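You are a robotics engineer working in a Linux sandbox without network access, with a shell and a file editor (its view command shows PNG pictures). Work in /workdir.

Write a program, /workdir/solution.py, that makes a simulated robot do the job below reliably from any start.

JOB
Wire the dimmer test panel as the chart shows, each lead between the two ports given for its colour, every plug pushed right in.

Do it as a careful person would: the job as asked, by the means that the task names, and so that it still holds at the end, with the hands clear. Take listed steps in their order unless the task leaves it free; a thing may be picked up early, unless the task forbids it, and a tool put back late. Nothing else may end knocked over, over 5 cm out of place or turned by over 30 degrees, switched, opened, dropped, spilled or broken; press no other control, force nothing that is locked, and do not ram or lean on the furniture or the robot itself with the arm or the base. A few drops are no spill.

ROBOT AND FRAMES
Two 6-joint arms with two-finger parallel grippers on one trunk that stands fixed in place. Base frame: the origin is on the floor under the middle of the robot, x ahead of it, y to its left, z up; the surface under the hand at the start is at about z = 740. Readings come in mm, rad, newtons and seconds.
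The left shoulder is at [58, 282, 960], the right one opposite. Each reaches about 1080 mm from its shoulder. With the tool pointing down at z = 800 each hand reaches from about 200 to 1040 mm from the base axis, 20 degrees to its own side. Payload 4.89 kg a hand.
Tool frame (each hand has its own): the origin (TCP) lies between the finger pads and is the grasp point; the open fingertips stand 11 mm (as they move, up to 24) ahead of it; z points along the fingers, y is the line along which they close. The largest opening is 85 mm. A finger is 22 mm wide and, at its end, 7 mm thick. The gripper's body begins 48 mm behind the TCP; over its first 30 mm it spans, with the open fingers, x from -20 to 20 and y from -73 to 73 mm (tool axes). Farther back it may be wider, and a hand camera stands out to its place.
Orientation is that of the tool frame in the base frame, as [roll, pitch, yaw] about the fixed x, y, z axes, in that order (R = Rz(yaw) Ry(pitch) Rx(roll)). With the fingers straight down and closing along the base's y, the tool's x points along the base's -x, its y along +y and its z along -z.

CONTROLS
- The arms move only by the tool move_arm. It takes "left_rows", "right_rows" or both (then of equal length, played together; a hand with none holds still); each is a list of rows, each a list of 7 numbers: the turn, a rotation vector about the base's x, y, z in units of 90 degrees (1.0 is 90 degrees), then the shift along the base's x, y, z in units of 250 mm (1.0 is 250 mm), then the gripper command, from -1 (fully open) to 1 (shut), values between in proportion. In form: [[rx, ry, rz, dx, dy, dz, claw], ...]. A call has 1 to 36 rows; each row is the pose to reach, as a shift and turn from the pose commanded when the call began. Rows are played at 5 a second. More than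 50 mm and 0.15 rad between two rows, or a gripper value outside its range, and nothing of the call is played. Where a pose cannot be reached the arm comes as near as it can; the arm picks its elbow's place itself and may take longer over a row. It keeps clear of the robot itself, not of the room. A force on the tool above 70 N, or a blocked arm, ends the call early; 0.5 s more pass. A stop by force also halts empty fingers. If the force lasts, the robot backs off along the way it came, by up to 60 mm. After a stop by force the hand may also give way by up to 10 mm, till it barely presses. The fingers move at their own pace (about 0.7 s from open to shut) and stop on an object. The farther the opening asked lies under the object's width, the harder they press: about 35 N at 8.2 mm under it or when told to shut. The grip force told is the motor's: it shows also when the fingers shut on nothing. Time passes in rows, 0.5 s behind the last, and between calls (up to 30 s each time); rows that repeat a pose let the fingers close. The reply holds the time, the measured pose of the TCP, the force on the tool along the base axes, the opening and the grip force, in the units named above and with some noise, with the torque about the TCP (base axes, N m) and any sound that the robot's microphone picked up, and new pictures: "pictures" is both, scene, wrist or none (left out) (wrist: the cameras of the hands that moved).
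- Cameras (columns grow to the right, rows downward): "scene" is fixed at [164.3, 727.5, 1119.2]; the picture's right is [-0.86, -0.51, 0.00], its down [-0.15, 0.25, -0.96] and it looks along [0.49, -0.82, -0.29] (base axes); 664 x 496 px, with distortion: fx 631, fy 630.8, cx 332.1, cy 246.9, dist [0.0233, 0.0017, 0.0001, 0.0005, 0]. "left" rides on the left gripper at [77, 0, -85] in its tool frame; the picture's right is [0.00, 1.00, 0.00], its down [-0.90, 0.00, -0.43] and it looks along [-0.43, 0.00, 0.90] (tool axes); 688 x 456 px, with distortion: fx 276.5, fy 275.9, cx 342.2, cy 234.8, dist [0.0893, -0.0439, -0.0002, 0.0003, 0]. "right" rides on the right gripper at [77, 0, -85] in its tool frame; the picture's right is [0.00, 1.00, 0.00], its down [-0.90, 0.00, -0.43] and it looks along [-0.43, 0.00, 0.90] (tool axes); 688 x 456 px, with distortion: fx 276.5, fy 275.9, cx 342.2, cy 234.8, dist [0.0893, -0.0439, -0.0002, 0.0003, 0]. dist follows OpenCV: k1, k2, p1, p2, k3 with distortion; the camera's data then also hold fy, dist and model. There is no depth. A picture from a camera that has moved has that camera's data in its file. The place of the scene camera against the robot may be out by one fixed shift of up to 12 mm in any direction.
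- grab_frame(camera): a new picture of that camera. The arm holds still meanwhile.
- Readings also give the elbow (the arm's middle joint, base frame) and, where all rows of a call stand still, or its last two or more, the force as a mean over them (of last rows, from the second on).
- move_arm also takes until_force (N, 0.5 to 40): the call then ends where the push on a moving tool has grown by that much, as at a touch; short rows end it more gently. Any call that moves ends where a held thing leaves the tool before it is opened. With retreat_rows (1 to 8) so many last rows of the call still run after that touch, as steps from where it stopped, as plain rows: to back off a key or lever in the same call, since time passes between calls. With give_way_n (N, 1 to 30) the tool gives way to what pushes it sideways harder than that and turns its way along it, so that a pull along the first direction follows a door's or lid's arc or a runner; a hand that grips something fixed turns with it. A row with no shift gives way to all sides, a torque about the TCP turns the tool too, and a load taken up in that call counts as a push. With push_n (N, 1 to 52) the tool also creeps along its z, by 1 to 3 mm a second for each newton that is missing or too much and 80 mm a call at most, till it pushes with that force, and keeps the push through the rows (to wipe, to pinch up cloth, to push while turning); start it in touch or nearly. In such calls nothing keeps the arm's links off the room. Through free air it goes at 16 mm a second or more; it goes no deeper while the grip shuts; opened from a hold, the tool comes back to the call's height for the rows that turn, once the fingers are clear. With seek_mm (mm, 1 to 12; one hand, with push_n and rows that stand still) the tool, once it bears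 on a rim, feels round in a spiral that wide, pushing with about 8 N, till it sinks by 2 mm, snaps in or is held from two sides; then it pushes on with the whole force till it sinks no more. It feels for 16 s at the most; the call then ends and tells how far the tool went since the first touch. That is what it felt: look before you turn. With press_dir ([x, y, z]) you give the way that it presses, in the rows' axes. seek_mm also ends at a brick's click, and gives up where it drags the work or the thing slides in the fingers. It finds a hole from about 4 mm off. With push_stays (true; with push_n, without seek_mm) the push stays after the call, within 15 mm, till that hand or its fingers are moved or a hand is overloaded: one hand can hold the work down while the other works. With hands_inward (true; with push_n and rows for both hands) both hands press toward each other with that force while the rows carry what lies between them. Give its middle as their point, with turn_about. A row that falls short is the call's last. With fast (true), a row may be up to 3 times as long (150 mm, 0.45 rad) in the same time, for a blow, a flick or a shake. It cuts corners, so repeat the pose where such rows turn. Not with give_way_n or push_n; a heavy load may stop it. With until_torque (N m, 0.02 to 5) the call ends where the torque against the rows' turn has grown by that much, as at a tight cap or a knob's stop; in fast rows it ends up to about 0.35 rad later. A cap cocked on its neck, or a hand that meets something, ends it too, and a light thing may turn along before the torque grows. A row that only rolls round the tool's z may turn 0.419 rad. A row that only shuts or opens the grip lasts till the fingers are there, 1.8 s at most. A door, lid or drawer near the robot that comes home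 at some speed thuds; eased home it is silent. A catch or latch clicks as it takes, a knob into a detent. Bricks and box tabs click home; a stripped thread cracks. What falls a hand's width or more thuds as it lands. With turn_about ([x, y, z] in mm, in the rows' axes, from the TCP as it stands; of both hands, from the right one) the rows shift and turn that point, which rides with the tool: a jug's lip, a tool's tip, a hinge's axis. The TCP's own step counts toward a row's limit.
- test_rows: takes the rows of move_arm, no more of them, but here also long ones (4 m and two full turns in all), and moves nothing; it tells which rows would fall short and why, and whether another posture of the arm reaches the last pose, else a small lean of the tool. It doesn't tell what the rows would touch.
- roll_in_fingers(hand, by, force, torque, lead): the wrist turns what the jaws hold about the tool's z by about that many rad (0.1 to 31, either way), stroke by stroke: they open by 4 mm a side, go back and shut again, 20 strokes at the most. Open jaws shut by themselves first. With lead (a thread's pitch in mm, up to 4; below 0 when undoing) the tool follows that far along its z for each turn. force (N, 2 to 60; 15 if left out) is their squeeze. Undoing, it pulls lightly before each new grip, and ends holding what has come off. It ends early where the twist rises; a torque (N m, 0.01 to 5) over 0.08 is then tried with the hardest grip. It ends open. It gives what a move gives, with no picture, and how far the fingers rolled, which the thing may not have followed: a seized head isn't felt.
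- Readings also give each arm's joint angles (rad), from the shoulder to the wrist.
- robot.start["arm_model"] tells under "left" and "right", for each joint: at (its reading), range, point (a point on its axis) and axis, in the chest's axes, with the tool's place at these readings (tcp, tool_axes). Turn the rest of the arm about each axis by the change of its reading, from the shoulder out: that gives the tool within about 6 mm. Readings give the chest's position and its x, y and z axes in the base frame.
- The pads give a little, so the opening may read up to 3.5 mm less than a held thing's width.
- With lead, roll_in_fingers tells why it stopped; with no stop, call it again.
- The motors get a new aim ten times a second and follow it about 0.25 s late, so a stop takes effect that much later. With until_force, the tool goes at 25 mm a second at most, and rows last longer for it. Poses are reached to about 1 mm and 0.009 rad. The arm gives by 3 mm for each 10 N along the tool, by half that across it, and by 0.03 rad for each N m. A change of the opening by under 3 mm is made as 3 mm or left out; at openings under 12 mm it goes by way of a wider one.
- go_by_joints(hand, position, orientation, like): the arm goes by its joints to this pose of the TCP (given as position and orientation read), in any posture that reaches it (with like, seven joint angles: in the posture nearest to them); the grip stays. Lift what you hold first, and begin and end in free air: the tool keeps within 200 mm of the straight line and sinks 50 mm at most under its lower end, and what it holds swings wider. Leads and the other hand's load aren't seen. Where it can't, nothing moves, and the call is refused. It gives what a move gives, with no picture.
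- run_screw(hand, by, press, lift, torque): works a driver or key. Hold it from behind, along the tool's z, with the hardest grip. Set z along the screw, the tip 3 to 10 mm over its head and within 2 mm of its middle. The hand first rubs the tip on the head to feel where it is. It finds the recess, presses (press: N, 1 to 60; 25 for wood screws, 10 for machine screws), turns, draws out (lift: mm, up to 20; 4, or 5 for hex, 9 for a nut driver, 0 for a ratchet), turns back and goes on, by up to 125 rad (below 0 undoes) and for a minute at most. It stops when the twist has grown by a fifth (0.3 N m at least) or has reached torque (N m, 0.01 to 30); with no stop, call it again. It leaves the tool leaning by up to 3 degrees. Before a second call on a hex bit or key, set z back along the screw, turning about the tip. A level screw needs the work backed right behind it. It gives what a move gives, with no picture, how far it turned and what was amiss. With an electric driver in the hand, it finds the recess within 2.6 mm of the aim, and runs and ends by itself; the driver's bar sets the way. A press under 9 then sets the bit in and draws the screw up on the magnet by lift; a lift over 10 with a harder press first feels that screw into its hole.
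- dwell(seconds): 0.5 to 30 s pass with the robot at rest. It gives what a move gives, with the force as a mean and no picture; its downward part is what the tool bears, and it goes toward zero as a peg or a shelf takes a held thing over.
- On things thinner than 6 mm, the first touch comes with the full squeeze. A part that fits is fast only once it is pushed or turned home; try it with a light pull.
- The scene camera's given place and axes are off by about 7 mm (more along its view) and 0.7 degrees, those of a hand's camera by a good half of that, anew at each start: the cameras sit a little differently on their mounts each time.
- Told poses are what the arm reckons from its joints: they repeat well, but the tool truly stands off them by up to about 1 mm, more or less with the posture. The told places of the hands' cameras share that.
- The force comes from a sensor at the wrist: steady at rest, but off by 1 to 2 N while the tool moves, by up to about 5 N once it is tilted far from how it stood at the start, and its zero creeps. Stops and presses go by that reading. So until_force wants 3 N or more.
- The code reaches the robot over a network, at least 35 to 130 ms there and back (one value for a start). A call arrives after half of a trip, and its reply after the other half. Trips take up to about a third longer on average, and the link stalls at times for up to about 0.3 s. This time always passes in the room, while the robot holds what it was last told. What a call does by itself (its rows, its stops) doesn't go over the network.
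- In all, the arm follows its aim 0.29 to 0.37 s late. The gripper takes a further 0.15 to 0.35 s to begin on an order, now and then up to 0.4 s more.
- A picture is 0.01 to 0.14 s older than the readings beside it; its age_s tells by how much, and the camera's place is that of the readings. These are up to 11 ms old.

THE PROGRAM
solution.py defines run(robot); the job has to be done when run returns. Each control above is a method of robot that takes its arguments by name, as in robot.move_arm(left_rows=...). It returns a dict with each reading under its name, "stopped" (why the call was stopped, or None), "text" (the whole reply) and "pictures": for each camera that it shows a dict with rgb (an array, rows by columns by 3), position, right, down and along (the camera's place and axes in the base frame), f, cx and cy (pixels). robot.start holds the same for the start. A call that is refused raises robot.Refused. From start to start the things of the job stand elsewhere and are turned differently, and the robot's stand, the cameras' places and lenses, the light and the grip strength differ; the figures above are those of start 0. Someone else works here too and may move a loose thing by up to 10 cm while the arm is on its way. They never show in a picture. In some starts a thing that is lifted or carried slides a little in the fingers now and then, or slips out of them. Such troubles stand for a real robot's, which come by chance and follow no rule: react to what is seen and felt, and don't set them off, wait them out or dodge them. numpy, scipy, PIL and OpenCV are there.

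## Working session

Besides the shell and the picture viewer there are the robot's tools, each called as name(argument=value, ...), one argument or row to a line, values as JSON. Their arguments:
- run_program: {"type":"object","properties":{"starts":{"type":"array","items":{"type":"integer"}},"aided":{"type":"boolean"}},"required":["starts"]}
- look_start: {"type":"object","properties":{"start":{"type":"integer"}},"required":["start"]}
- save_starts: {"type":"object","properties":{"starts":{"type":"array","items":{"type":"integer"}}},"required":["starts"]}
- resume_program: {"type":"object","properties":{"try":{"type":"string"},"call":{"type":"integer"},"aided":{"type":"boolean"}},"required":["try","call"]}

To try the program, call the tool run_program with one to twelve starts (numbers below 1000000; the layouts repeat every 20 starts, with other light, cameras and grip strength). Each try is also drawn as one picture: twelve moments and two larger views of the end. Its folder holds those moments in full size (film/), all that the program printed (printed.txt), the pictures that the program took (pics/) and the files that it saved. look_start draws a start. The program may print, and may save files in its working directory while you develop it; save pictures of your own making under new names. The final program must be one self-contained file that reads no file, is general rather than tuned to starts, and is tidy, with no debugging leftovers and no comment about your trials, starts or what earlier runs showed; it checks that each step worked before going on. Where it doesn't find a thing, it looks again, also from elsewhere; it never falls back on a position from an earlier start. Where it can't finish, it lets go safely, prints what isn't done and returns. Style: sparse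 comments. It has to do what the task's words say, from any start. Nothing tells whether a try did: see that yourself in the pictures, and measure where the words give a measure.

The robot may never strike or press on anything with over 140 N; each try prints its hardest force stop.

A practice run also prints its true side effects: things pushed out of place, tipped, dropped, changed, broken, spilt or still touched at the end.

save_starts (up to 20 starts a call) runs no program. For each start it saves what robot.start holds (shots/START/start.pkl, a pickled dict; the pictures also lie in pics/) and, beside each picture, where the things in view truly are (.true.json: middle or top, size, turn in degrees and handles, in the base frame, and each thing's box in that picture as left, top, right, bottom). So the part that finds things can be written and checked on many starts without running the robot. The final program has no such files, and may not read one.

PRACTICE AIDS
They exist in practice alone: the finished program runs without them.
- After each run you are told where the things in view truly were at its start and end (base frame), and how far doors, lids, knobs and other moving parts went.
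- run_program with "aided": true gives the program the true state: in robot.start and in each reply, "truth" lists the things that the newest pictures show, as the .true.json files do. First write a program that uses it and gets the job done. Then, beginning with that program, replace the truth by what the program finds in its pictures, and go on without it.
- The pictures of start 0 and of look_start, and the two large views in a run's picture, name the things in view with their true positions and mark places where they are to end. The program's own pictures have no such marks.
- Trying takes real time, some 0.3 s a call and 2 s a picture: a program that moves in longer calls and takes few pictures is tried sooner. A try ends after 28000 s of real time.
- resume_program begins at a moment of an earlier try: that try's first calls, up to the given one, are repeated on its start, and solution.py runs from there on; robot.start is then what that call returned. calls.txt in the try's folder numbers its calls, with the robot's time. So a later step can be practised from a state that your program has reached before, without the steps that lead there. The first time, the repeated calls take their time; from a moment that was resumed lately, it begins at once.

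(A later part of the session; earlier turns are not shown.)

```bash
cd /workdir/dev; wc -l parts/*; cat parts/a_base.py parts/b_view.py
```

```text
  179 parts/a_base.py
  253 parts/b_view.py
  177 parts/c_plug.py
  173 parts/d_arm.py
  590 parts/e_job.py
   76 parts/rec.py
   25 parts/x_survey.py
 1473 total
"""Wires the dimmer test panel as its chart shows.

Lengths are in mm. A lying plug is taken with a leaning tool, so that it can be
turned upright; the other hand's camera then measures how it sits in the fingers.
"""
import itertools
from contextlib import suppress
from functools import cached_property, lru_cache

import cv2
import numpy as np
from scipy import ndimage
from scipy.optimize import least_squares
from scipy.spatial import cKDTree
from scipy.spatial.transform import Rotation

UP = np.array([0.0, 0.0, 1.0])
HANDS = ("left", "right")
COLOURS = ("black", "red", "blue", "yellow", "white")

# Panel frame: origin on its top amid the sockets, x to its back, y to its left.
TABLE_Z = 740.0
PANEL_HEIGHT, MAT_LEVEL, TABLE_LEVEL = 45.0, -34.0, -45.0
ROW_PITCH, COLUMN_PITCH, SOCKET_RADIUS = 46.0, 64.0, 9.0
PORTS = [(row, column) for row in (0, 1) for column in range(5)]
GRID = np.array([[(row - 0.5) * ROW_PITCH, (2 - column) * COLUMN_PITCH, 0.0] for row, column in PORTS])
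PRINT_HALF = (60, 171)
PANEL_BOX = ((-54, -165, MAT_LEVEL), (136, 165, 0))
PARTS_BOX = ((76, -155, 0), (130, 155, 40))
BOARD_BOX = ((-134, -370, TABLE_LEVEL), (186, 370, MAT_LEVEL))
TABLE_BOX = ((-600, -900, -300), (600, 900, TABLE_LEVEL))
CHART_FOOT, CHART_BOX = (185, 0, TABLE_LEVEL), ((150, -260, TABLE_LEVEL), (500, 260, 230))
# Beside the board the arms keep high, and they keep off the walls.
KEEP_OUT = (((-140, 425, -50), (400, 900, 100)), ((-140, -900, -50), (400, -425, 40)),
            ((-600, -900, -50), (600, -595, 900)), ((385, -900, -50), (900, 900, 900)))

PIN, BODY, SLEEVE, PLUG_RADIUS, CABLE = 14.0, 26.0, 9.5, 6.0, 300.0

# Tool frame: the fingertip edge on the camera's side, and the camera.
APEX = np.array([11.0, 0.0, 24.2])
LENS = np.array([77.0, 0.0, -85.0])
LENS_ANGLE = 25.5

LINK_RADIUS, APPROACH, SHOW_ROLL, SHOW_SWERVE = 54.0, 45.0, 28.0, 8.0
SEARCH_PLACES = ((-140, 0), (-120, 220), (-120, -220), (60, 260), (60, -260), (10, 80), (10, -80), (-270, 120), (-270, -120))
# Height over the panel of fingertips that press on a plug that is home.
SHOULDER = 25.3
# Seconds after which nothing new is begun.
PATIENCE = 4000.0


class Trouble(Exception):
    """A step didn't work."""


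class Awkward(Trouble):
    """A loose plug can't be found or taken."""


class Astray(Trouble):
    """The panel doesn't seem to be where it was."""


def unit(v):
    v = np.asarray(v, float)
    return v / np.maximum(np.linalg.norm(v, axis=-1, keepdims=True), 1e-9)


def ramp(x, zero, one):
    return np.clip((x - zero) / (one - zero), 0, 1)


def turn(vector):
    return Rotation.from_rotvec(vector).as_matrix()


def turn_between(a, b):
    return Rotation.from_matrix(b @ a.T).as_rotvec()


def compass(heading, elevation=0.0):
    h, e = np.radians([heading, elevation])
    return np.array([np.cos(h) * np.cos(e), np.sin(h) * np.cos(e), np.sin(e)])


def tool_axes(heading, tilt):
    """Fingers down, camera toward heading; a positive tilt swings the fingers to the camera's side."""
    x, z = compass(heading, tilt), compass(heading, tilt - 90)
    return np.column_stack([x, np.cross(z, x), z])


def holding_axes(axis, side, lean):
    """Tool axes for a plug whose pin points along axis, the tool leaning off it toward side."""
    side = unit(side - (side @ axis) * axis)
    s, c = np.sin(np.radians(lean)), np.cos(np.radians(lean))
    x, z = s * axis + c * side, c * axis - s * side
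    return np.column_stack([x, np.cross(z, x), z])


def camera_pose(target, heading, tilt, distance, off_axis=0.0):
    """Tool pose from which the camera sees target, off_axis degrees above the picture's middle."""
    axes = tool_axes(heading, tilt)
    sight = compass(heading, tilt - 90 - LENS_ANGLE + off_axis)
    return target - distance * sight - axes @ LENS, axes


def box_distance(points, box):
    low, high = np.array(box, float)
    over = np.abs(points - (low + high) / 2) - (high - low) / 2
    return np.linalg.norm(np.maximum(over, 0), axis=-1) + np.minimum(over.max(-1), 0)


def segment_distance(points, a, b):
    share = np.clip((points - a) @ (b - a) / max((b - a) @ (b - a), 1e-9), 0, 1)
    return np.linalg.norm(points - a - share[..., None] * (b - a), axis=-1)


def gripper_parts(opening):
    """Convex pieces of the gripper as corner pairs (x, y, z), in the tool frame; fingers first."""
    w = opening / 2
    tip = APEX[2] - 13.2 * (max(opening - 8, 0) / 77) ** 2.3
    sections = [
        [(11, w, tip), (11, w + 7, tip), (11, w + 7, tip - 38), (11, w, tip - 38)],
        [(10, w + 7, tip - 6), (10, w + 14, tip - 6), (10, w + 14, tip - 38), (10, w + 7, tip - 38)],
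        [(14, w, tip - 36), (14, w + 16, tip - 36), (14, w + 36, tip - 46), (10, 67 + w / 5, tip - 94),
         (10, 60 + w / 5, tip - 106), (20, 8, -84)],
    ]
    parts = [np.array([[(x, sign * y, z), (-x, sign * y, z)] for x, y, z in section], float)
             for section in sections for sign in (1, -1)]
    palm = [(15, 26, -49), (15, 43, -85), (15, 43, -102), (15, -43, -102), (15, -43, -85), (15, -26, -49)]
    parts.append(np.array([[(x, y, z), (-x, y, z)] for x, y, z in palm], float))
    rim = [38 * compass(angle)[:2] for angle in range(0, 360, 45)]
    parts.append(np.array([[(x, y, -101), (x, y, -185)] for x, y in rim]))
    block = [(63, -94), (91, -82), (101, -104), (75, -116)]
    parts.append(np.array([[(x, 15, z), (x, -15, z)] for x, z in block], float))
    return parts


@lru_cache
def gripper_points(opening):
    """Points along the edges of the gripper's pieces."""
    points = []
    for part in gripper_parts(opening):
        following = np.roll(part, 1, axis=0)
        for a, b in [*part, *zip(part[:, 0], following[:, 0]), *zip(part[:, 1], following[:, 1])]:
            points.append(np.linspace(a, b, int(np.linalg.norm(b - a) / 9) + 2))
    return np.vstack(points)


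class Panel:
    """The panel's pose; board is its first one, by which the things around it are placed."""

    def __init__(self, origin, yaw, board=None):
        self.origin, self.yaw, self.board = np.array(origin, float), float(yaw), board or self
        self.axes = turn(np.radians(yaw) * UP)

    def world(self, local):
        return np.asarray(local, float) @ self.axes.T + self.origin

    def local(self, world):
        return (world - self.origin) @ self.axes

    def socket(self, port):
        return self.world(GRID[PORTS.index(port)])

    def room(self, points):
        """Distance to the table, the board, the panel and the chart that leans behind it."""
        local, around = self.local(points), self.board.local(points)
        chart = np.maximum((around - CHART_FOOT) @ compass(180, 30), box_distance(around, CHART_BOX))
        return np.min([chart, box_distance(local, PANEL_BOX), box_distance(local, PARTS_BOX),
                       box_distance(around, BOARD_BOX), box_distance(around, TABLE_BOX)], 0)

    def surface(self, point):
        """Height of what lies under a point."""
        levels = [high[2] for frame, (low, high) in ((self, PANEL_BOX), (self.board, BOARD_BOX))
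                  if np.all((frame.local(point) > low)[:2] & (frame.local(point) < high)[:2])]
        return self.origin[2] + max(levels, default=TABLE_LEVEL)


class View:
    """One picture of a hand's camera; grippers lists the (position, axes, opening) of both hands."""

    def __init__(self, picture, grippers, mount, panel):
        self.rgb = picture["rgb"].astype(np.float32)
        self.focal = np.array([picture["f"], picture.get("fy", picture["f"])])
        self.centre = np.array([picture["cx"], picture["cy"]])
        self.dist = np.array(picture.get("dist", np.zeros(5)), float)
        axes = np.column_stack([picture["right"], picture["down"], picture["along"]])
        self.told = np.array(picture["position"], float), Rotation.from_matrix(axes).as_matrix()
        self.grippers, self.panel = grippers, panel
        self.remount(mount)

    def remount(self, mount):
        position, axes = self.told
        self.position, self.axes = position + axes @ mount[:3], axes @ turn(mount[3:])

    def project(self, points):
        q = (points - self.position) @ self.axes
        depth = np.maximum(q[..., 2], 1.0)
        x, y = q[..., 0] / depth, q[..., 1] / depth
        k1, k2, p1, p2, k3 = self.dist
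        r2 = np.minimum(x * x + y * y, 2.4)
        gain = 1 + r2 * (k1 + r2 * (k2 + r2 * k3))
        u = x * gain + 2 * p1 * x * y + p2 * (r2 + 2 * x * x)
        v = y * gain + 2 * p2 * x * y + p1 * (r2 + 2 * y * y)
        pixels = np.stack([u, v], -1) * self.focal + self.centre
        return np.where(q[..., 2:] > 1, np.clip(pixels, -5000, 5000), -5000)

    @staticmethod
    def sample(image, pixels):
        flat = pixels.reshape(-1, 2).astype(np.float32)
        padded = np.vstack([flat, np.zeros((-len(flat) % 256, 2), np.float32)]).reshape(-1, 256, 2)
        values = cv2.remap(image, padded, None, cv2.INTER_LINEAR)
        return values.reshape(-1, *image.shape[2:])[:len(flat)].reshape(pixels.shape[:-1] + image.shape[2:])

    def flatten(self, origin, axes, half_sizes):
        """The picture laid onto a plane at 1 mm a pixel, and where it is valid."""
        a, b = np.meshgrid(*[np.arange(-half, half + 1.0) for half in half_sizes], indexing="ij")
        pixels = self.project(origin + a[..., None] * axes[:, 0] + b[..., None] * axes[:, 1])
        return self.sample(self.rgb, pixels), self.sample(self.clear, pixels) > 0.99

    def over_panel(self, points, panel):
        """False where the panel hides a point."""
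        eye, local = panel.local(self.position), panel.local(points)
        crossing = eye[:2] + (local - eye)[..., :2] * (eye[2] / np.maximum(eye[2] - local[..., 2:], 1))
        return (local[..., 2] > -2) | ((crossing < PANEL_BOX[0][:2]) | (crossing > PANEL_BOX[1][:2])).any(-1)

    @cached_property
    def clear(self):
        """1 where no gripper is in the way."""
        hidden = np.zeros(self.rgb.shape[:2], np.uint8)
        for position, axes, opening in self.grippers:
            for part in gripper_parts(opening):
                corners = part.reshape(-1, 3) @ axes.T + position
                depth = (corners - self.position) @ self.axes[:, 2]
                if depth.min() < 15:
                    continue
                hull = cv2.convexHull(np.round(self.project(corners) * 8).astype(np.int32))
                cv2.fillConvexPoly(hidden, hull, 1, shift=3)
                cv2.polylines(hidden, [hull], True, 1, int(2 * self.focal[0] / depth.mean()) + 1, shift=3)
        return 1 - hidden.astype(np.float32)

    @cached_property
    def tones(self):
        """Log redness, blueness and brightness, each against the teal mat's."""
        log = np.log(cv2.GaussianBlur(self.rgb, (0, 0), 0.6) + 6)
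        tones = np.dstack([log[..., 0] - log[..., 1], log[..., 2] - log[..., 1], log[..., 1]])
        mat = (np.abs(tones[..., 0] + 0.37) < 0.17) & (np.abs(tones[..., 1] + 0.07) < 0.15)
        if mat.sum() < 2000:
            return tones - np.float32([-0.33, -0.07, np.median(tones[..., 2])])
        return tones - np.median(tones[mat], axis=0)

    @cached_property
    def likeness(self):
        return colour_likeness(self.tones)


def colour_likeness(tones):
    red, blue, light = np.moveaxis(tones, -1, 0)
    grey = ramp(red, 0.08, 0.22) * ramp(red, 0.68, 0.52) * ramp(np.abs(blue), 0.34, 0.2)
    return {
        "black": grey * ramp(light, 0.15, -0.25),
        "white": grey * ramp(light, -0.25, 0.1),
        "red": ramp(red + 0.7 * blue, 0.5, 0.85),
        "blue": ramp(blue - 0.3 * np.maximum(red, 0), 0.15, 0.38),
        "yellow": ramp(blue + red, -0.02, -0.25) * ramp(blue, -0.35, -0.6),
    }


def disc_mean(image, radius):
    size = np.arange(-int(radius) - 1, int(radius) + 2)
    kernel = np.clip(radius + 0.5 - np.hypot(*np.meshgrid(size, size)), 0, 1).astype(np.float32)
    return cv2.filter2D(image, -1, kernel / kernel.sum())


def peaks(response, floor, spacing, most):
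    found = np.argwhere((response == ndimage.maximum_filter(response, spacing)) & (response > floor))
    return found[np.argsort(-response[tuple(found.T)])[:most]]


def match_grid(spots, scales, tolerance):
    """Best fit of the port grid to 2-D spots: (matched ports, their spots)."""
    model, spots = GRID[:, 0] + 1j * GRID[:, 1], spots[:, 0] + 1j * spots[:, 1]
    best, best_score = ([], np.zeros((0, 2))), 0.0
    for (a, b), (i, j) in itertools.product(itertools.permutations(spots, 2), itertools.combinations(range(10), 2)):
        factor = (b - a) / (model[j] - model[i])
        if j - i < 2 or i // 5 != j // 5 or not scales[0] < abs(factor) < scales[1] or factor.real < 0:
            continue
        gaps = np.abs((a + factor * (model - model[i]))[:, None] - spots) / (tolerance * abs(factor))
        score = np.maximum(1 - gaps.min(1) ** 2, 0).sum()
        if score > best_score:
            matched = np.flatnonzero(gaps.min(1) < 1)
            hits = spots[gaps.argmin(1)[matched]]
            best, best_score = (matched, np.column_stack([hits.real, hits.imag])), score
    return best


def find_panel(view):
    """Rough pose of the panel from its dark sockets, or None."""
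    origin, half = np.array([650.0, 0.0, TABLE_Z + PANEL_HEIGHT]), np.array([350, 450])
    flat, valid = view.flatten(origin, np.eye(3), half)
    light = np.log(flat[..., 1] + 6)
    inner = disc_mean(light, 8)
    around = (disc_mean(light, 15) * 15 ** 2 - disc_mean(light, 11) * 11 ** 2) / (15 ** 2 - 11 ** 2)
    valid = cv2.erode(valid.astype(np.uint8), np.ones((15, 15)))
    spots = peaks((around - inner) * valid, 0.3, 25, 24) - half
    matched, spots = match_grid(spots.astype(float), (0.88, 1.14), 4.0)
    if len(matched) < 6 or not {0, 4} <= set(matched % 5):
        return None
    model = GRID[matched, :2]
    (cos, sin, x, y), *_ = np.linalg.lstsq(
        np.vstack([np.column_stack([model * (1, -1), np.tile((1, 0), (len(model), 1))]),
                   np.column_stack([model[:, ::-1], np.tile((0, 1), (len(model), 1))])]), spots.T.ravel(), rcond=None)
    origin = view.position + (origin + (x, y, 0) - view.position) / np.hypot(cos, sin)
    panels = [Panel(origin, np.degrees(np.arctan2(sin, cos)) + flip) for flip in (0, 180)]
    strip = np.array([(70, y, 0) for y in range(-150, 151, 10)])
    return max(panels, key=lambda p: np.median(view.sample(view.rgb, view.project(p.world(strip)))[:, 0]))


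def socket_centre(view, guess, reach):
    """Pixel of the socket's middle near guess, from the rim of its dark disc; None if it isn't plain to see."""
    angles = np.radians(np.arange(0, 360, 9))
    rays = np.column_stack([np.cos(angles), np.sin(angles), 0 * angles])
    radii = np.arange(SOCKET_RADIUS - 3.5, SOCKET_RADIUS + 3.6, 0.25)
    green = np.ascontiguousarray(view.rgb[..., 1])
    steps = np.arange(-reach, reach + 1.0)
    tries = guess + np.array([(x, y, 0) for x in steps for y in steps])
    inner, outer = (view.sample(green, view.project(tries[:, None] + r * rays)).mean(1) for r in (7.0, 11.0))
    centre = tries[np.argmax(outer - inner)]
    for _ in range(2):
        pixels = view.project(centre + rays[:, None] * radii[:, None])
        if view.sample(view.clear, pixels).min() < 0.99:
            return None
        profiles = view.sample(green, pixels)
        dark, bright = np.median(profiles[:, 2:6]), np.median(profiles[:, -3:])
        if bright < 1.4 * dark:
            return None
        rim = radii[0] + 0.25 * ramp(profiles, 0.75 * bright + 0.25 * dark, 0.25 * bright + 0.75 * dark).sum(1)
        fit = least_squares(lambda p: rays[:, :2] @ p[:2] + p[2] - rim, [0, 0, SOCKET_RADIUS],
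                            loss="cauchy", f_scale=0.2)
        centre = centre + (*fit.x[:2], 0)
    if np.percentile(np.abs(fit.fun), 60) > 0.35 or abs(fit.x[2] - SOCKET_RADIUS) > 1.0:
        return None
    return view.project(centre)


def calibrate(views, panel):
    """Fits a camera's place on its mount and the panel's pose to the sockets in several views."""
    state = np.r_[np.zeros(6), panel.origin, panel.yaw]
    spread = np.array([4, 4, 4, 0.008, 0.008, 0.008])
    for reach in (16, 8, 2):
        sockets = Panel(state[6:9], state[9]).world(GRID)
        seen = [{k: pixel for k, socket in enumerate(sockets)
                 if (pixel := socket_centre(view, socket, reach)) is not None} for view in views]
        if sum(len(found) >= 3 for found in seen) < 3:
            raise Trouble("too few sockets are to be seen")

        def misses(x):
            sockets, out = Panel(x[6:9], x[9]).world(GRID), [0.2 * x[:6] / spread]
            for view, found in zip(views, seen):
                view.remount(x[:6])
                if found:
                    out.append((view.project(sockets[list(found)]) - np.array(list(found.values()))).ravel())
            return np.concatenate(out)

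        state = least_squares(misses, state, loss="soft_l1", f_scale=0.4, x_scale=np.r_[spread, 4, 4, 4, 1]).x
        miss = np.median(np.abs(misses(state)))
        for view in views:
            view.__dict__.pop("clear", None)
    if miss > 0.6:
        raise Trouble("the sockets don't agree between the pictures")
    return state[:6], Panel(state[6:9], state[9])


def top_print(views, panel, margin=0):
    """What is printed on the panel's top, as if seen from straight above, and where the views show it."""
    total, count = 0.0, 0.0
    for view in views:
        flat, valid = view.flatten(panel.origin, panel.axes, np.add(PRINT_HALF, margin))
        light, valid = np.log(flat.max(-1) + 6), valid.astype(np.float32)
        fine, broad = (cv2.GaussianBlur(light * valid, (0, 0), size) / (cv2.GaussianBlur(valid, (0, 0), size) + 1e-4)
                       for size in (1.2, 5))
        total, count = total + np.clip(fine - broad, -0.25, 0.25) * valid, count + valid
    return total / np.maximum(count, 1), np.minimum(count, 1)


def follow_panel(views, panel, known, reach=5, yaws=(-1.5, -0.75, 0, 0.75, 1.5)):
    """The pose near panel at which the views best match its known print, and how well they do (-1 to 1)."""
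    def match(yaw):
        seen, valid = top_print(views, Panel(panel.origin, panel.yaw + yaw), reach)
        product, own, other = (cv2.matchTemplate(image, pattern, cv2.TM_CCORR) for image, pattern in (
            (seen, known), (valid, known ** 2), (seen ** 2, np.ones_like(known))))
        return product / np.sqrt(np.maximum(own, 0.2 * np.sum(known ** 2)) * np.maximum(other, 1))

    scores = ndimage.zoom(np.array([match(yaw) for yaw in yaws]), 4 if reach < 10 else 1, order=3, mode="nearest")
    shares = np.divide(np.unravel_index(scores.argmax(), scores.shape), np.maximum(np.subtract(scores.shape, 1), 1))
    turned = Panel(panel.origin, panel.yaw + yaws[0] + shares[0] * (yaws[-1] - yaws[0]))
    return Panel(turned.world([*reach * (2 * shares[1:] - 1), 0]), turned.yaw, panel.board), scores.max()


def read_chart(view, middle, heading):
    """{colour: its two ports} from the chart's drawing of the panel, or None."""
    axes, half = np.column_stack([compass(heading, 60), compass(heading + 90)]), np.array([170, 300])
    flat, valid = view.flatten(middle, axes, half)
    log = np.log(flat + 6)
    tones = np.dstack([log[..., 0] - log[..., 1], log[..., 2] - log[..., 1], log[..., 1]])
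    paper = valid & (np.abs(tones[..., :2]).max(-1) < 0.14)
    if paper.sum() < 10000:
        return None
    paper &= tones[..., 2] > np.percentile(tones[paper][:, 2], 40)
    likeness = colour_likeness(tones - np.median(tones[paper], axis=0) + np.float32([0.33, 0, 0.58]))
    ink = [likeness[colour] * valid for colour in COLOURS if colour != "white"]
    response = np.max([disc_mean(image, 7) - disc_mean(image, 16) for image in ink], axis=0)
    matched, spots = match_grid(peaks(response, 0.3, 21, 22).astype(float), (0.6, 1.5), 9.0)
    if len(matched) < 6 or min(np.sum(matched < 5), np.sum(matched >= 5)) < 2:
        return None
    warp, _ = cv2.findHomography(GRID[matched, :2], spots)
    if warp is None:
        return None
    places = cv2.perspectiveTransform(GRID[None, :, :2], warp)[0][:, ::-1]
    shares = np.array([View.sample(disc_mean(likeness[colour], 3), places) for colour in COLOURS])
    wiring = {}
    for colour, share in zip(COLOURS, shares):
        ends = np.flatnonzero((share > 0.6) & (share == shares.max(0)))
        if len(ends) != 2:
            return None
        if View.sample(likeness[colour], np.linspace(*places[ends], 40)).mean() < 0.35:
            return None
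        wiring[colour] = [PORTS[k] for k in ends]
    return wiring
```

```bash
cd /workdir/dev; cat parts/c_plug.py parts/d_arm.py
```

```text
class Plug:
    """face is the middle of the body's end at the pin; axis points along the pin."""

    def __init__(self, face, axis, score=0.0):
        self.face, self.axis, self.score = np.array(face, float), unit(axis), float(score)

    def at(self, along):
        return self.face + along * self.axis

    @property
    def tip(self):
        return self.at(PIN)

    @property
    def middle(self):
        return self.at(-BODY / 2)

    def placed(self, position, axes):
        return Plug(position + axes @ self.face, axes @ self.axis, self.score)

    def relative(self, position, axes):
        return Plug((self.face - position) @ axes, self.axis @ axes, self.score)


# Points on a plug's outline: along the axis, across it, bulge of the end face, normal (across, along), weight.
PAINTED = [(s, 6, 0, 1, 0, 1) for s in np.linspace(-24, -2, 8)] + [
    (0, 4.2, 4.3, 0, 1, 2), (-BODY, 5, -3.3, 0, -1, 0.7), (-30, 3.6, 0, 1, 0, 1), (-34, 3.2, 0, 1, 0, 1)]
BARE = [(s, 2, 0, 1, 0, 0.7) for s in (4, 7, 10, 12)] + [(PIN, 0.5, 1, 0, 1, 0.5)]
PAINTED, BARE = (np.vstack([np.array(rows) * (1, sign, 1, sign, 1, 1) for sign in (1, -1)]) for rows in (PAINTED, BARE))


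def outline(view, faces, axes, rows):
    """Outline points, normals and weights of many plugs as the view sees them; a shaded end face counts little."""
    sight = unit(faces - 10 * axes - view.position)
    across = unit(np.cross(sight, axes))
    ahead = np.cross(across, sight)
    slant = (sight * axes).sum(-1, keepdims=True)
    points = faces[:, None] + rows[:, :3] @ np.stack([axes, across, np.abs(slant) * ahead], 1)
    weights = rows[:, 5] * np.where(rows[:, 0] == 0, ramp(slant, -0.4, -0.1), 1)
    return points, rows[:, 3:5] @ np.stack([across, ahead], 1), weights


def colour_score(views, panel, colour, faces, axes):
    """About 1 where a plug of this colour stands out in all the views, 0 where nothing does."""
    total, count = 0.0, 4.0
    tail = np.array([(s, r, 0, 0, 0, 0) for s in (-41, -47, 19, 25) for r in (-2.5, 0, 2.5)])
    for view in views:
        likeness = view.likeness[colour]
        points, normals, weights = outline(view, faces, axes, PAINTED)
        pixels = view.project(np.stack([points - 2.2 * normals, points + 2.4 * normals]))
        inner, outer = view.sample(likeness, pixels)
        weights = weights * view.sample(view.clear, pixels).min(0) * view.over_panel(points, panel)
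        pixels = view.project(outline(view, faces, axes, tail)[0])
        ends = (view.sample(likeness, pixels) * view.sample(view.clear, pixels)).reshape(-1, 4, 3).max(-1)
        total += (weights * inner * (1 - 0.8 * outer)).sum(1) + weights.mean(1) * (ends @ (1, 1, -1, -1))
        count += weights.sum(1)
    return total / count


def edge_score(views, panel, faces, axes):
    total, count = 0.0, 4.0
    rows = np.vstack([PAINTED, BARE])
    for view in views:
        points, normals, weights = outline(view, faces, axes, rows)
        step = 0.9 * np.linalg.norm(faces[0] - view.position) / view.focal[0]
        pixels = view.project(np.stack([points - step * normals, points + step * normals]))
        inner, outer = view.sample(view.rgb, pixels)
        contrast = np.linalg.norm(inner - outer, axis=-1) / (np.linalg.norm(inner + outer, axis=-1).mean() + 20)
        weights = weights * view.sample(view.clear, pixels).min(0) * view.over_panel(points, panel)
        total += (weights * np.sqrt(contrast + 0.01)).sum(1)
        count += weights.sum(1)
    return total / count


def climb(score, start, spread, rounds):
    """Maximises score, a function of many rows of parameters, by drawing ever closer to the best."""
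    random = np.random.default_rng(0)
    middle, cover = np.array(start, float), np.diag(np.square(spread))
    for _ in range(rounds):
        tries = np.vstack([middle, random.multivariate_normal(middle, cover, 255)])
        best = tries[np.argsort(-score(tries))[:24]]
        cover = 0.25 * cover + 0.75 * (best - middle).T @ (best - middle) / len(best)
        middle = best.mean(0)
    return middle


def fit_plug(views, panel, colour, guess, freedom, fine=True, held=False):
    """Fits a plug near guess; freedom's rows are the shifts and turns (about its middle) by which it may be off."""
    def poses(steps):
        moves = steps @ freedom
        axes = Rotation.from_rotvec(moves[:, 3:]).apply(guess.axis)
        return guess.middle + moves[:, :3] + BODY / 2 * axes, axes

    def rough(steps):
        return colour_score(views, panel, colour, *poses(steps)) * (1 if held else plausibility(panel, *poses(steps)))

    best = climb(rough, np.zeros(len(freedom)), np.ones(len(freedom)), 7)
    if fine:
        best = climb(lambda steps: 0.4 * rough(steps) + edge_score(views, panel, *poses(steps)),
                     best, np.full(len(freedom), 0.3), 9)
    (face,), (axis,) = poses(best[None])
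    return Plug(face, axis, rough(best[None])[0])


def free_moves(plug, shift=3.0, angle=0.25):
    pivots = np.linalg.svd(plug.axis[None])[2][1:]
    return np.block([[shift * np.eye(3), np.zeros((3, 3))], [np.zeros((2, 3)), angle * pivots]])


def thick_spots(views, panel, colour, middle, reach):
    """Places near middle where all the views show something of this colour that is as thick as a plug."""
    x, y, _ = panel.local(middle)
    places = np.stack(np.meshgrid(np.arange(x - reach[0], x + reach[0], 4.0), np.arange(y - reach[1], y + reach[1], 4.0),
                                  np.arange(TABLE_LEVEL + 5, 60, 4.0), indexing="ij"), -1).astype(np.float32)
    total, count = 0.0, 0.8
    points = panel.world(places)
    for view in views:
        mask = (view.likeness[colour] > 0.4).astype(np.uint8)
        inside = cv2.distanceTransform(cv2.morphologyEx(mask, cv2.MORPH_CLOSE, np.ones((3, 3))), cv2.DIST_L2, 3)
        pixels = view.project(points)
        scale = np.linalg.norm(points - view.position, axis=-1) / view.focal[0]
        broad = view.sample(cv2.dilate(inside, np.ones((13, 13))), pixels) * scale
        weights = view.sample(view.clear, pixels) * view.over_panel(points, panel)
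        total += weights * ramp(view.sample(inside, pixels) * scale, 1.0, 5.0) * (1 - 0.5 * ramp(broad, 9, 13))
        count += weights
    response = ndimage.gaussian_filter(total / count * (panel.room(points) > 2), 0.7)
    return points[tuple(peaks(response, 0.15, 5, 20).T)]


def plausibility(panel, faces, axes):
    """1 for a plug that rests on something, less for one in the air and 0 for one sunk into something."""
    gaps = np.min([panel.room(faces + along * axes) - radius for along, radius in ((12, 2), (-4, 5), (-22, 5))], axis=0)
    return ramp(gaps, -7, -3) * (1 - 0.25 * ramp(gaps, 5, 20))


def find_plugs(views, panel, colour, middle, reach, seated):
    """The loose plugs of a colour within reach (x, y) of middle, the plainest first."""
    axes = np.array([compass(heading, rise) for rise in range(-90, 31, 15)
                     for heading in np.arange(0, 360, 15 / max(np.cos(np.radians(rise)), 0.04))])
    shifts, axes = np.vstack([along * axes for along in (5, 13, 21)]), np.tile(axes, (3, 1))
    guesses = []
    for spot in thick_spots(views, panel, colour, middle, reach):
        faces = spot + shifts
        scores = colour_score(views, panel, colour, faces, axes) * plausibility(panel, faces, axes)
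        guesses.append(Plug(faces[scores.argmax()], axes[scores.argmax()], scores.max()))
    plugs = []
    for guess in sorted(guesses, key=lambda plug: -plug.score)[:7]:
        if guess.score < 0.25 or any(np.linalg.norm(guess.middle - other.middle) < 9 for other in plugs + seated):
            continue
        both = [guess, Plug(guess.at(-BODY), -guess.axis)]
        plug = max((fit_plug(views, panel, colour, way, free_moves(way), False) for way in both), key=lambda p: p.score)
        plug = fit_plug(views, panel, colour, plug, free_moves(plug))
        if plug.score > 0.72 and all(np.linalg.norm(plug.middle - other.middle) > 11 for other in plugs + seated):
            plugs.append(plug)
    return sorted(plugs, key=lambda plug: -plug.score)


def rise(views, colour, port):
    """How far a plug stands above home in a port, and how plain it is to see there."""
    heights = np.arange(-3, 8.1, 0.25)
    axes, scores, plain = np.tile(-UP, (len(heights), 1)), 0.0, []
    for view in views:
        faces = view.panel.socket(port) + heights[:, None] * UP
        painted = colour_score([view], view.panel, colour, faces, axes)
        scores = scores + 0.4 * painted + edge_score([view], view.panel, faces, axes)
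        plain.append(painted.max())
    return heights[np.argmax(scores)], max(plain)


def stands(views, colour, socket):
    """Whether a plug of this colour hides both the socket's dark disc and the panel behind it."""
    heights = np.array([(2, 3.5, 5), (14, 19, 24)])
    shares = [view.sample(view.likeness[colour] * view.clear, view.project(socket + heights[..., None] * UP)).mean(1).min()
              for view in views]
    return np.sum(np.array(shares) > 0.55) >= 2


def swing_twist(axes):
    """Heading of the tool in degrees, and its swing from straight down as seen from that heading."""
    pivot = np.cross(-UP, axes[:, 2])
    swing = unit(pivot) * np.arctan2(np.linalg.norm(pivot), -axes[2, 2])
    x = turn(-swing) @ axes[:, 0]
    heading = np.degrees(np.arctan2(x[1], x[0]))
    return heading, turn(-np.radians(heading) * UP) @ swing


class Arm:
    """One arm: its model, its readings and its moves."""

    def __init__(self, robot, name, readings):
        self.robot, self.name, self.readings = robot, name, readings
        self.side = 1 if name == "left" else -1
        model, chest = robot.start["arm_model"][name], np.array(robot.start["chest position"])
        self.used = np.flatnonzero(np.linalg.norm(model["axis"], axis=1) > 0.5)
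        self.zero, self.limits, self.pivots, self.spins = (
            np.array(model[key], float)[self.used] for key in ("at", "range", "point", "axis"))
        self.pivots += chest
        self.rest = np.array(model["tcp"]) + chest, np.array(model["tool_axes"]).T
        self.mount = np.zeros(6)
        self.aim = self.pose
        self.claw = -1.0
        self.held = self.panel = None
        self.sounds = ""
        self.parking = np.array([450.0, 400.0 * self.side, 1050.0]), tool_axes(180, 0)

    @property
    def pose(self):
        return (np.array(self.readings[self.name + "_position"], float),
                Rotation.from_euler("xyz", self.readings[self.name + "_orientation"]).as_matrix())

    @property
    def joints(self):
        return np.array(self.readings[self.name + "_joint angles"], float)[self.used]

    @property
    def opening(self):
        return self.readings[self.name + "_grip_width"]

    @property
    def force(self):
        return np.array(self.readings[self.name + "_wrist_force"], float)

    @property
    def lean(self):
        """Angle between the tool and the held plug, in degrees."""
        return np.degrees(np.arctan2(self.held.axis[0], self.held.axis[2]))

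    def chain(self, joints):
        """Pivots and axes of the joints and the tool's pose."""
        axes, shift, pivots, spins = np.eye(3), np.zeros(3), [], []
        for pivot, spin, step in zip(self.pivots, self.spins, turn(self.spins * (joints - self.zero)[:, None])):
            pivots.append(axes @ pivot + shift)
            spins.append(axes @ spin)
            axes = axes @ step
            shift = pivots[-1] - axes @ pivot
        return np.array(pivots), np.array(spins), axes @ self.rest[0] + shift, axes @ self.rest[1]

    def solve(self, pose, joints):
        """Joint angles for a pose near the given ones, or None."""
        for _ in range(25):
            pivots, spins, position, axes = self.chain(joints)
            miss = np.r_[(pose[0] - position) / 300, turn_between(axes, pose[1])]
            if np.abs(miss).max() < 2e-3:
                inside = (joints > self.limits[:, 0] + 0.08) & (joints < self.limits[:, 1] - 0.08)
                return joints if inside.all() and abs(spins[3] @ spins[5]) < 0.94 else None
            jacobian = np.hstack([np.cross(spins, position - pivots) / 300, spins]).T
            step = np.linalg.solve(jacobian.T @ jacobian + 1e-3 * np.eye(6), jacobian.T @ miss)
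            joints = joints + step / max(1, np.abs(step).max() / 0.5)
        return None

    def links(self, joints):
        """Middles of balls of about 52 mm radius that fill the forearm and wrist."""
        pivots, spins, position, axes = self.chain(joints)
        hub = pivots[5] - 100 * axes[:, 2]
        return np.vstack([np.linspace(pivots[2], pivots[3], 7), np.linspace(pivots[3], pivots[4], 3),
                          np.linspace(pivots[4], hub, 3), hub - 15 * axes[:, 2], np.linspace(hub, pivots[5], 3)])

    def line(self, start, goal, step=45.0):
        """Poses from start to goal in rows that may be played; the wrist never winds through its stop."""
        (h0, s0), (h1, s1) = swing_twist(start[1]), swing_twist(goal[1])
        for_heading = []
        for heading, (position, _) in ((h0, start), (h1, goal)):
            reach = position - self.pivots[0]
            rest = np.degrees(np.arctan2(reach[1], reach[0])) + 14 * self.side
            for_heading.append((heading - rest) % 360 + rest)
        h0, h1 = for_heading
        angle = np.radians(abs(h1 - h0)) + np.linalg.norm(s1 - s0)
        count = int(max(np.linalg.norm(goal[0] - start[0]) / step, angle / (0.14 * min(1, step / 25)))) + 1
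        return [(start[0] + t * (goal[0] - start[0]),
                 turn(np.radians(h0 + t * (h1 - h0)) * UP) @ turn(s0 + t * (s1 - s0)) @ tool_axes(0, 0))
                for t in np.arange(1, count + 1) / count]

    def route(self, goals, step=45.0):
        poses = [self.aim]
        for goal in goals:
            poses += self.line(poses[-1], goal, step)
        return poses[1:]

    def play(self, poses):
        """Plays poses as rows; returns why the robot stopped early, or None."""
        for first in range(0, len(poses), 36):
            part = poses[first:first + 36]
            rows = [[*turn_between(self.aim[1], axes) / (np.pi / 2), *(position - self.aim[0]) / 250, self.claw]
                    for position, axes in part]
            try:
                reply = self.robot.move_arm(**{self.name + "_rows": np.array(rows).tolist()})
            except self.robot.Refused as refusal:
                return str(refusal)
            self.readings.update(reply)
            self.sounds += "".join(line for line in reply["text"].splitlines() if "heard" in line)
            self.aim = self.pose if reply["stopped"] else part[-1]
            if reply["stopped"]:
                return reply["stopped"]
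        return None

    def check(self, stopped):
        if self.held and self.opening < 9.5:
            raise Trouble(f"the plug has slipped out of the {self.name} hand")
        if stopped and "left the tool" not in stopped:
            raise Trouble(f"the {self.name} arm stopped: {stopped}")

    def move(self, *goals, step=45.0, settle=2):
        """Goes through the goals and checks that it got there."""
        poses = self.route(goals, step)
        stopped = self.play(poses + poses[-1:] * settle)
        self.check(stopped)
        if stopped:
            nearest = np.argmin([np.linalg.norm(position - self.aim[0]) for position, _ in poses])
            poses = self.route(poses[nearest:nearest + 1], step) + poses[nearest + 1:]
            self.check(self.play(poses + poses[-1:] * settle))
        position, axes = self.pose
        if np.linalg.norm(position - poses[-1][0]) > 6 or np.linalg.norm(turn_between(axes, poses[-1][1])) > 0.06:
            self.aim = self.pose
            raise Trouble(f"the {self.name} arm fell short")

    def nudge(self, shift):
        position, axes = self.aim
        self.check(self.play([(position + share * shift, axes) for share in (0.5, 1, 1, 1)]))

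    def aim_at(self, pose):
        """Takes out what the arm's reading is off a pose that it has been sent to."""
        miss = pose[0] - self.pose[0]
        if np.linalg.norm(miss) > 0.4:
            self.nudge(miss)

    def grip(self, opening):
        self.claw = float(np.clip(1 - 2 * opening / 85, -1, 1))
        for _ in range(3):
            if abs(self.opening - opening) < 2.5:
                break
            self.play([self.aim] * 2)
            if opening < self.opening and self.readings[self.name + "_grasp_force"] > 15:
                break

    def take(self, plug):
        self.grip(0)
        if not 9.5 < self.opening < 14:
            raise Trouble(f"the {self.name} hand missed the plug")
        self.hold(plug)

    def hold(self, plug):
        """Notes where a plug is in the tool; the flat pads keep it in their plane."""
        held = plug.relative(*self.pose)
        self.held = Plug(held.face * (1, 0, 1), held.axis * (1, 0, 1), held.score)

    def release(self, opening):
        self.held = None
        self.grip(opening)
```

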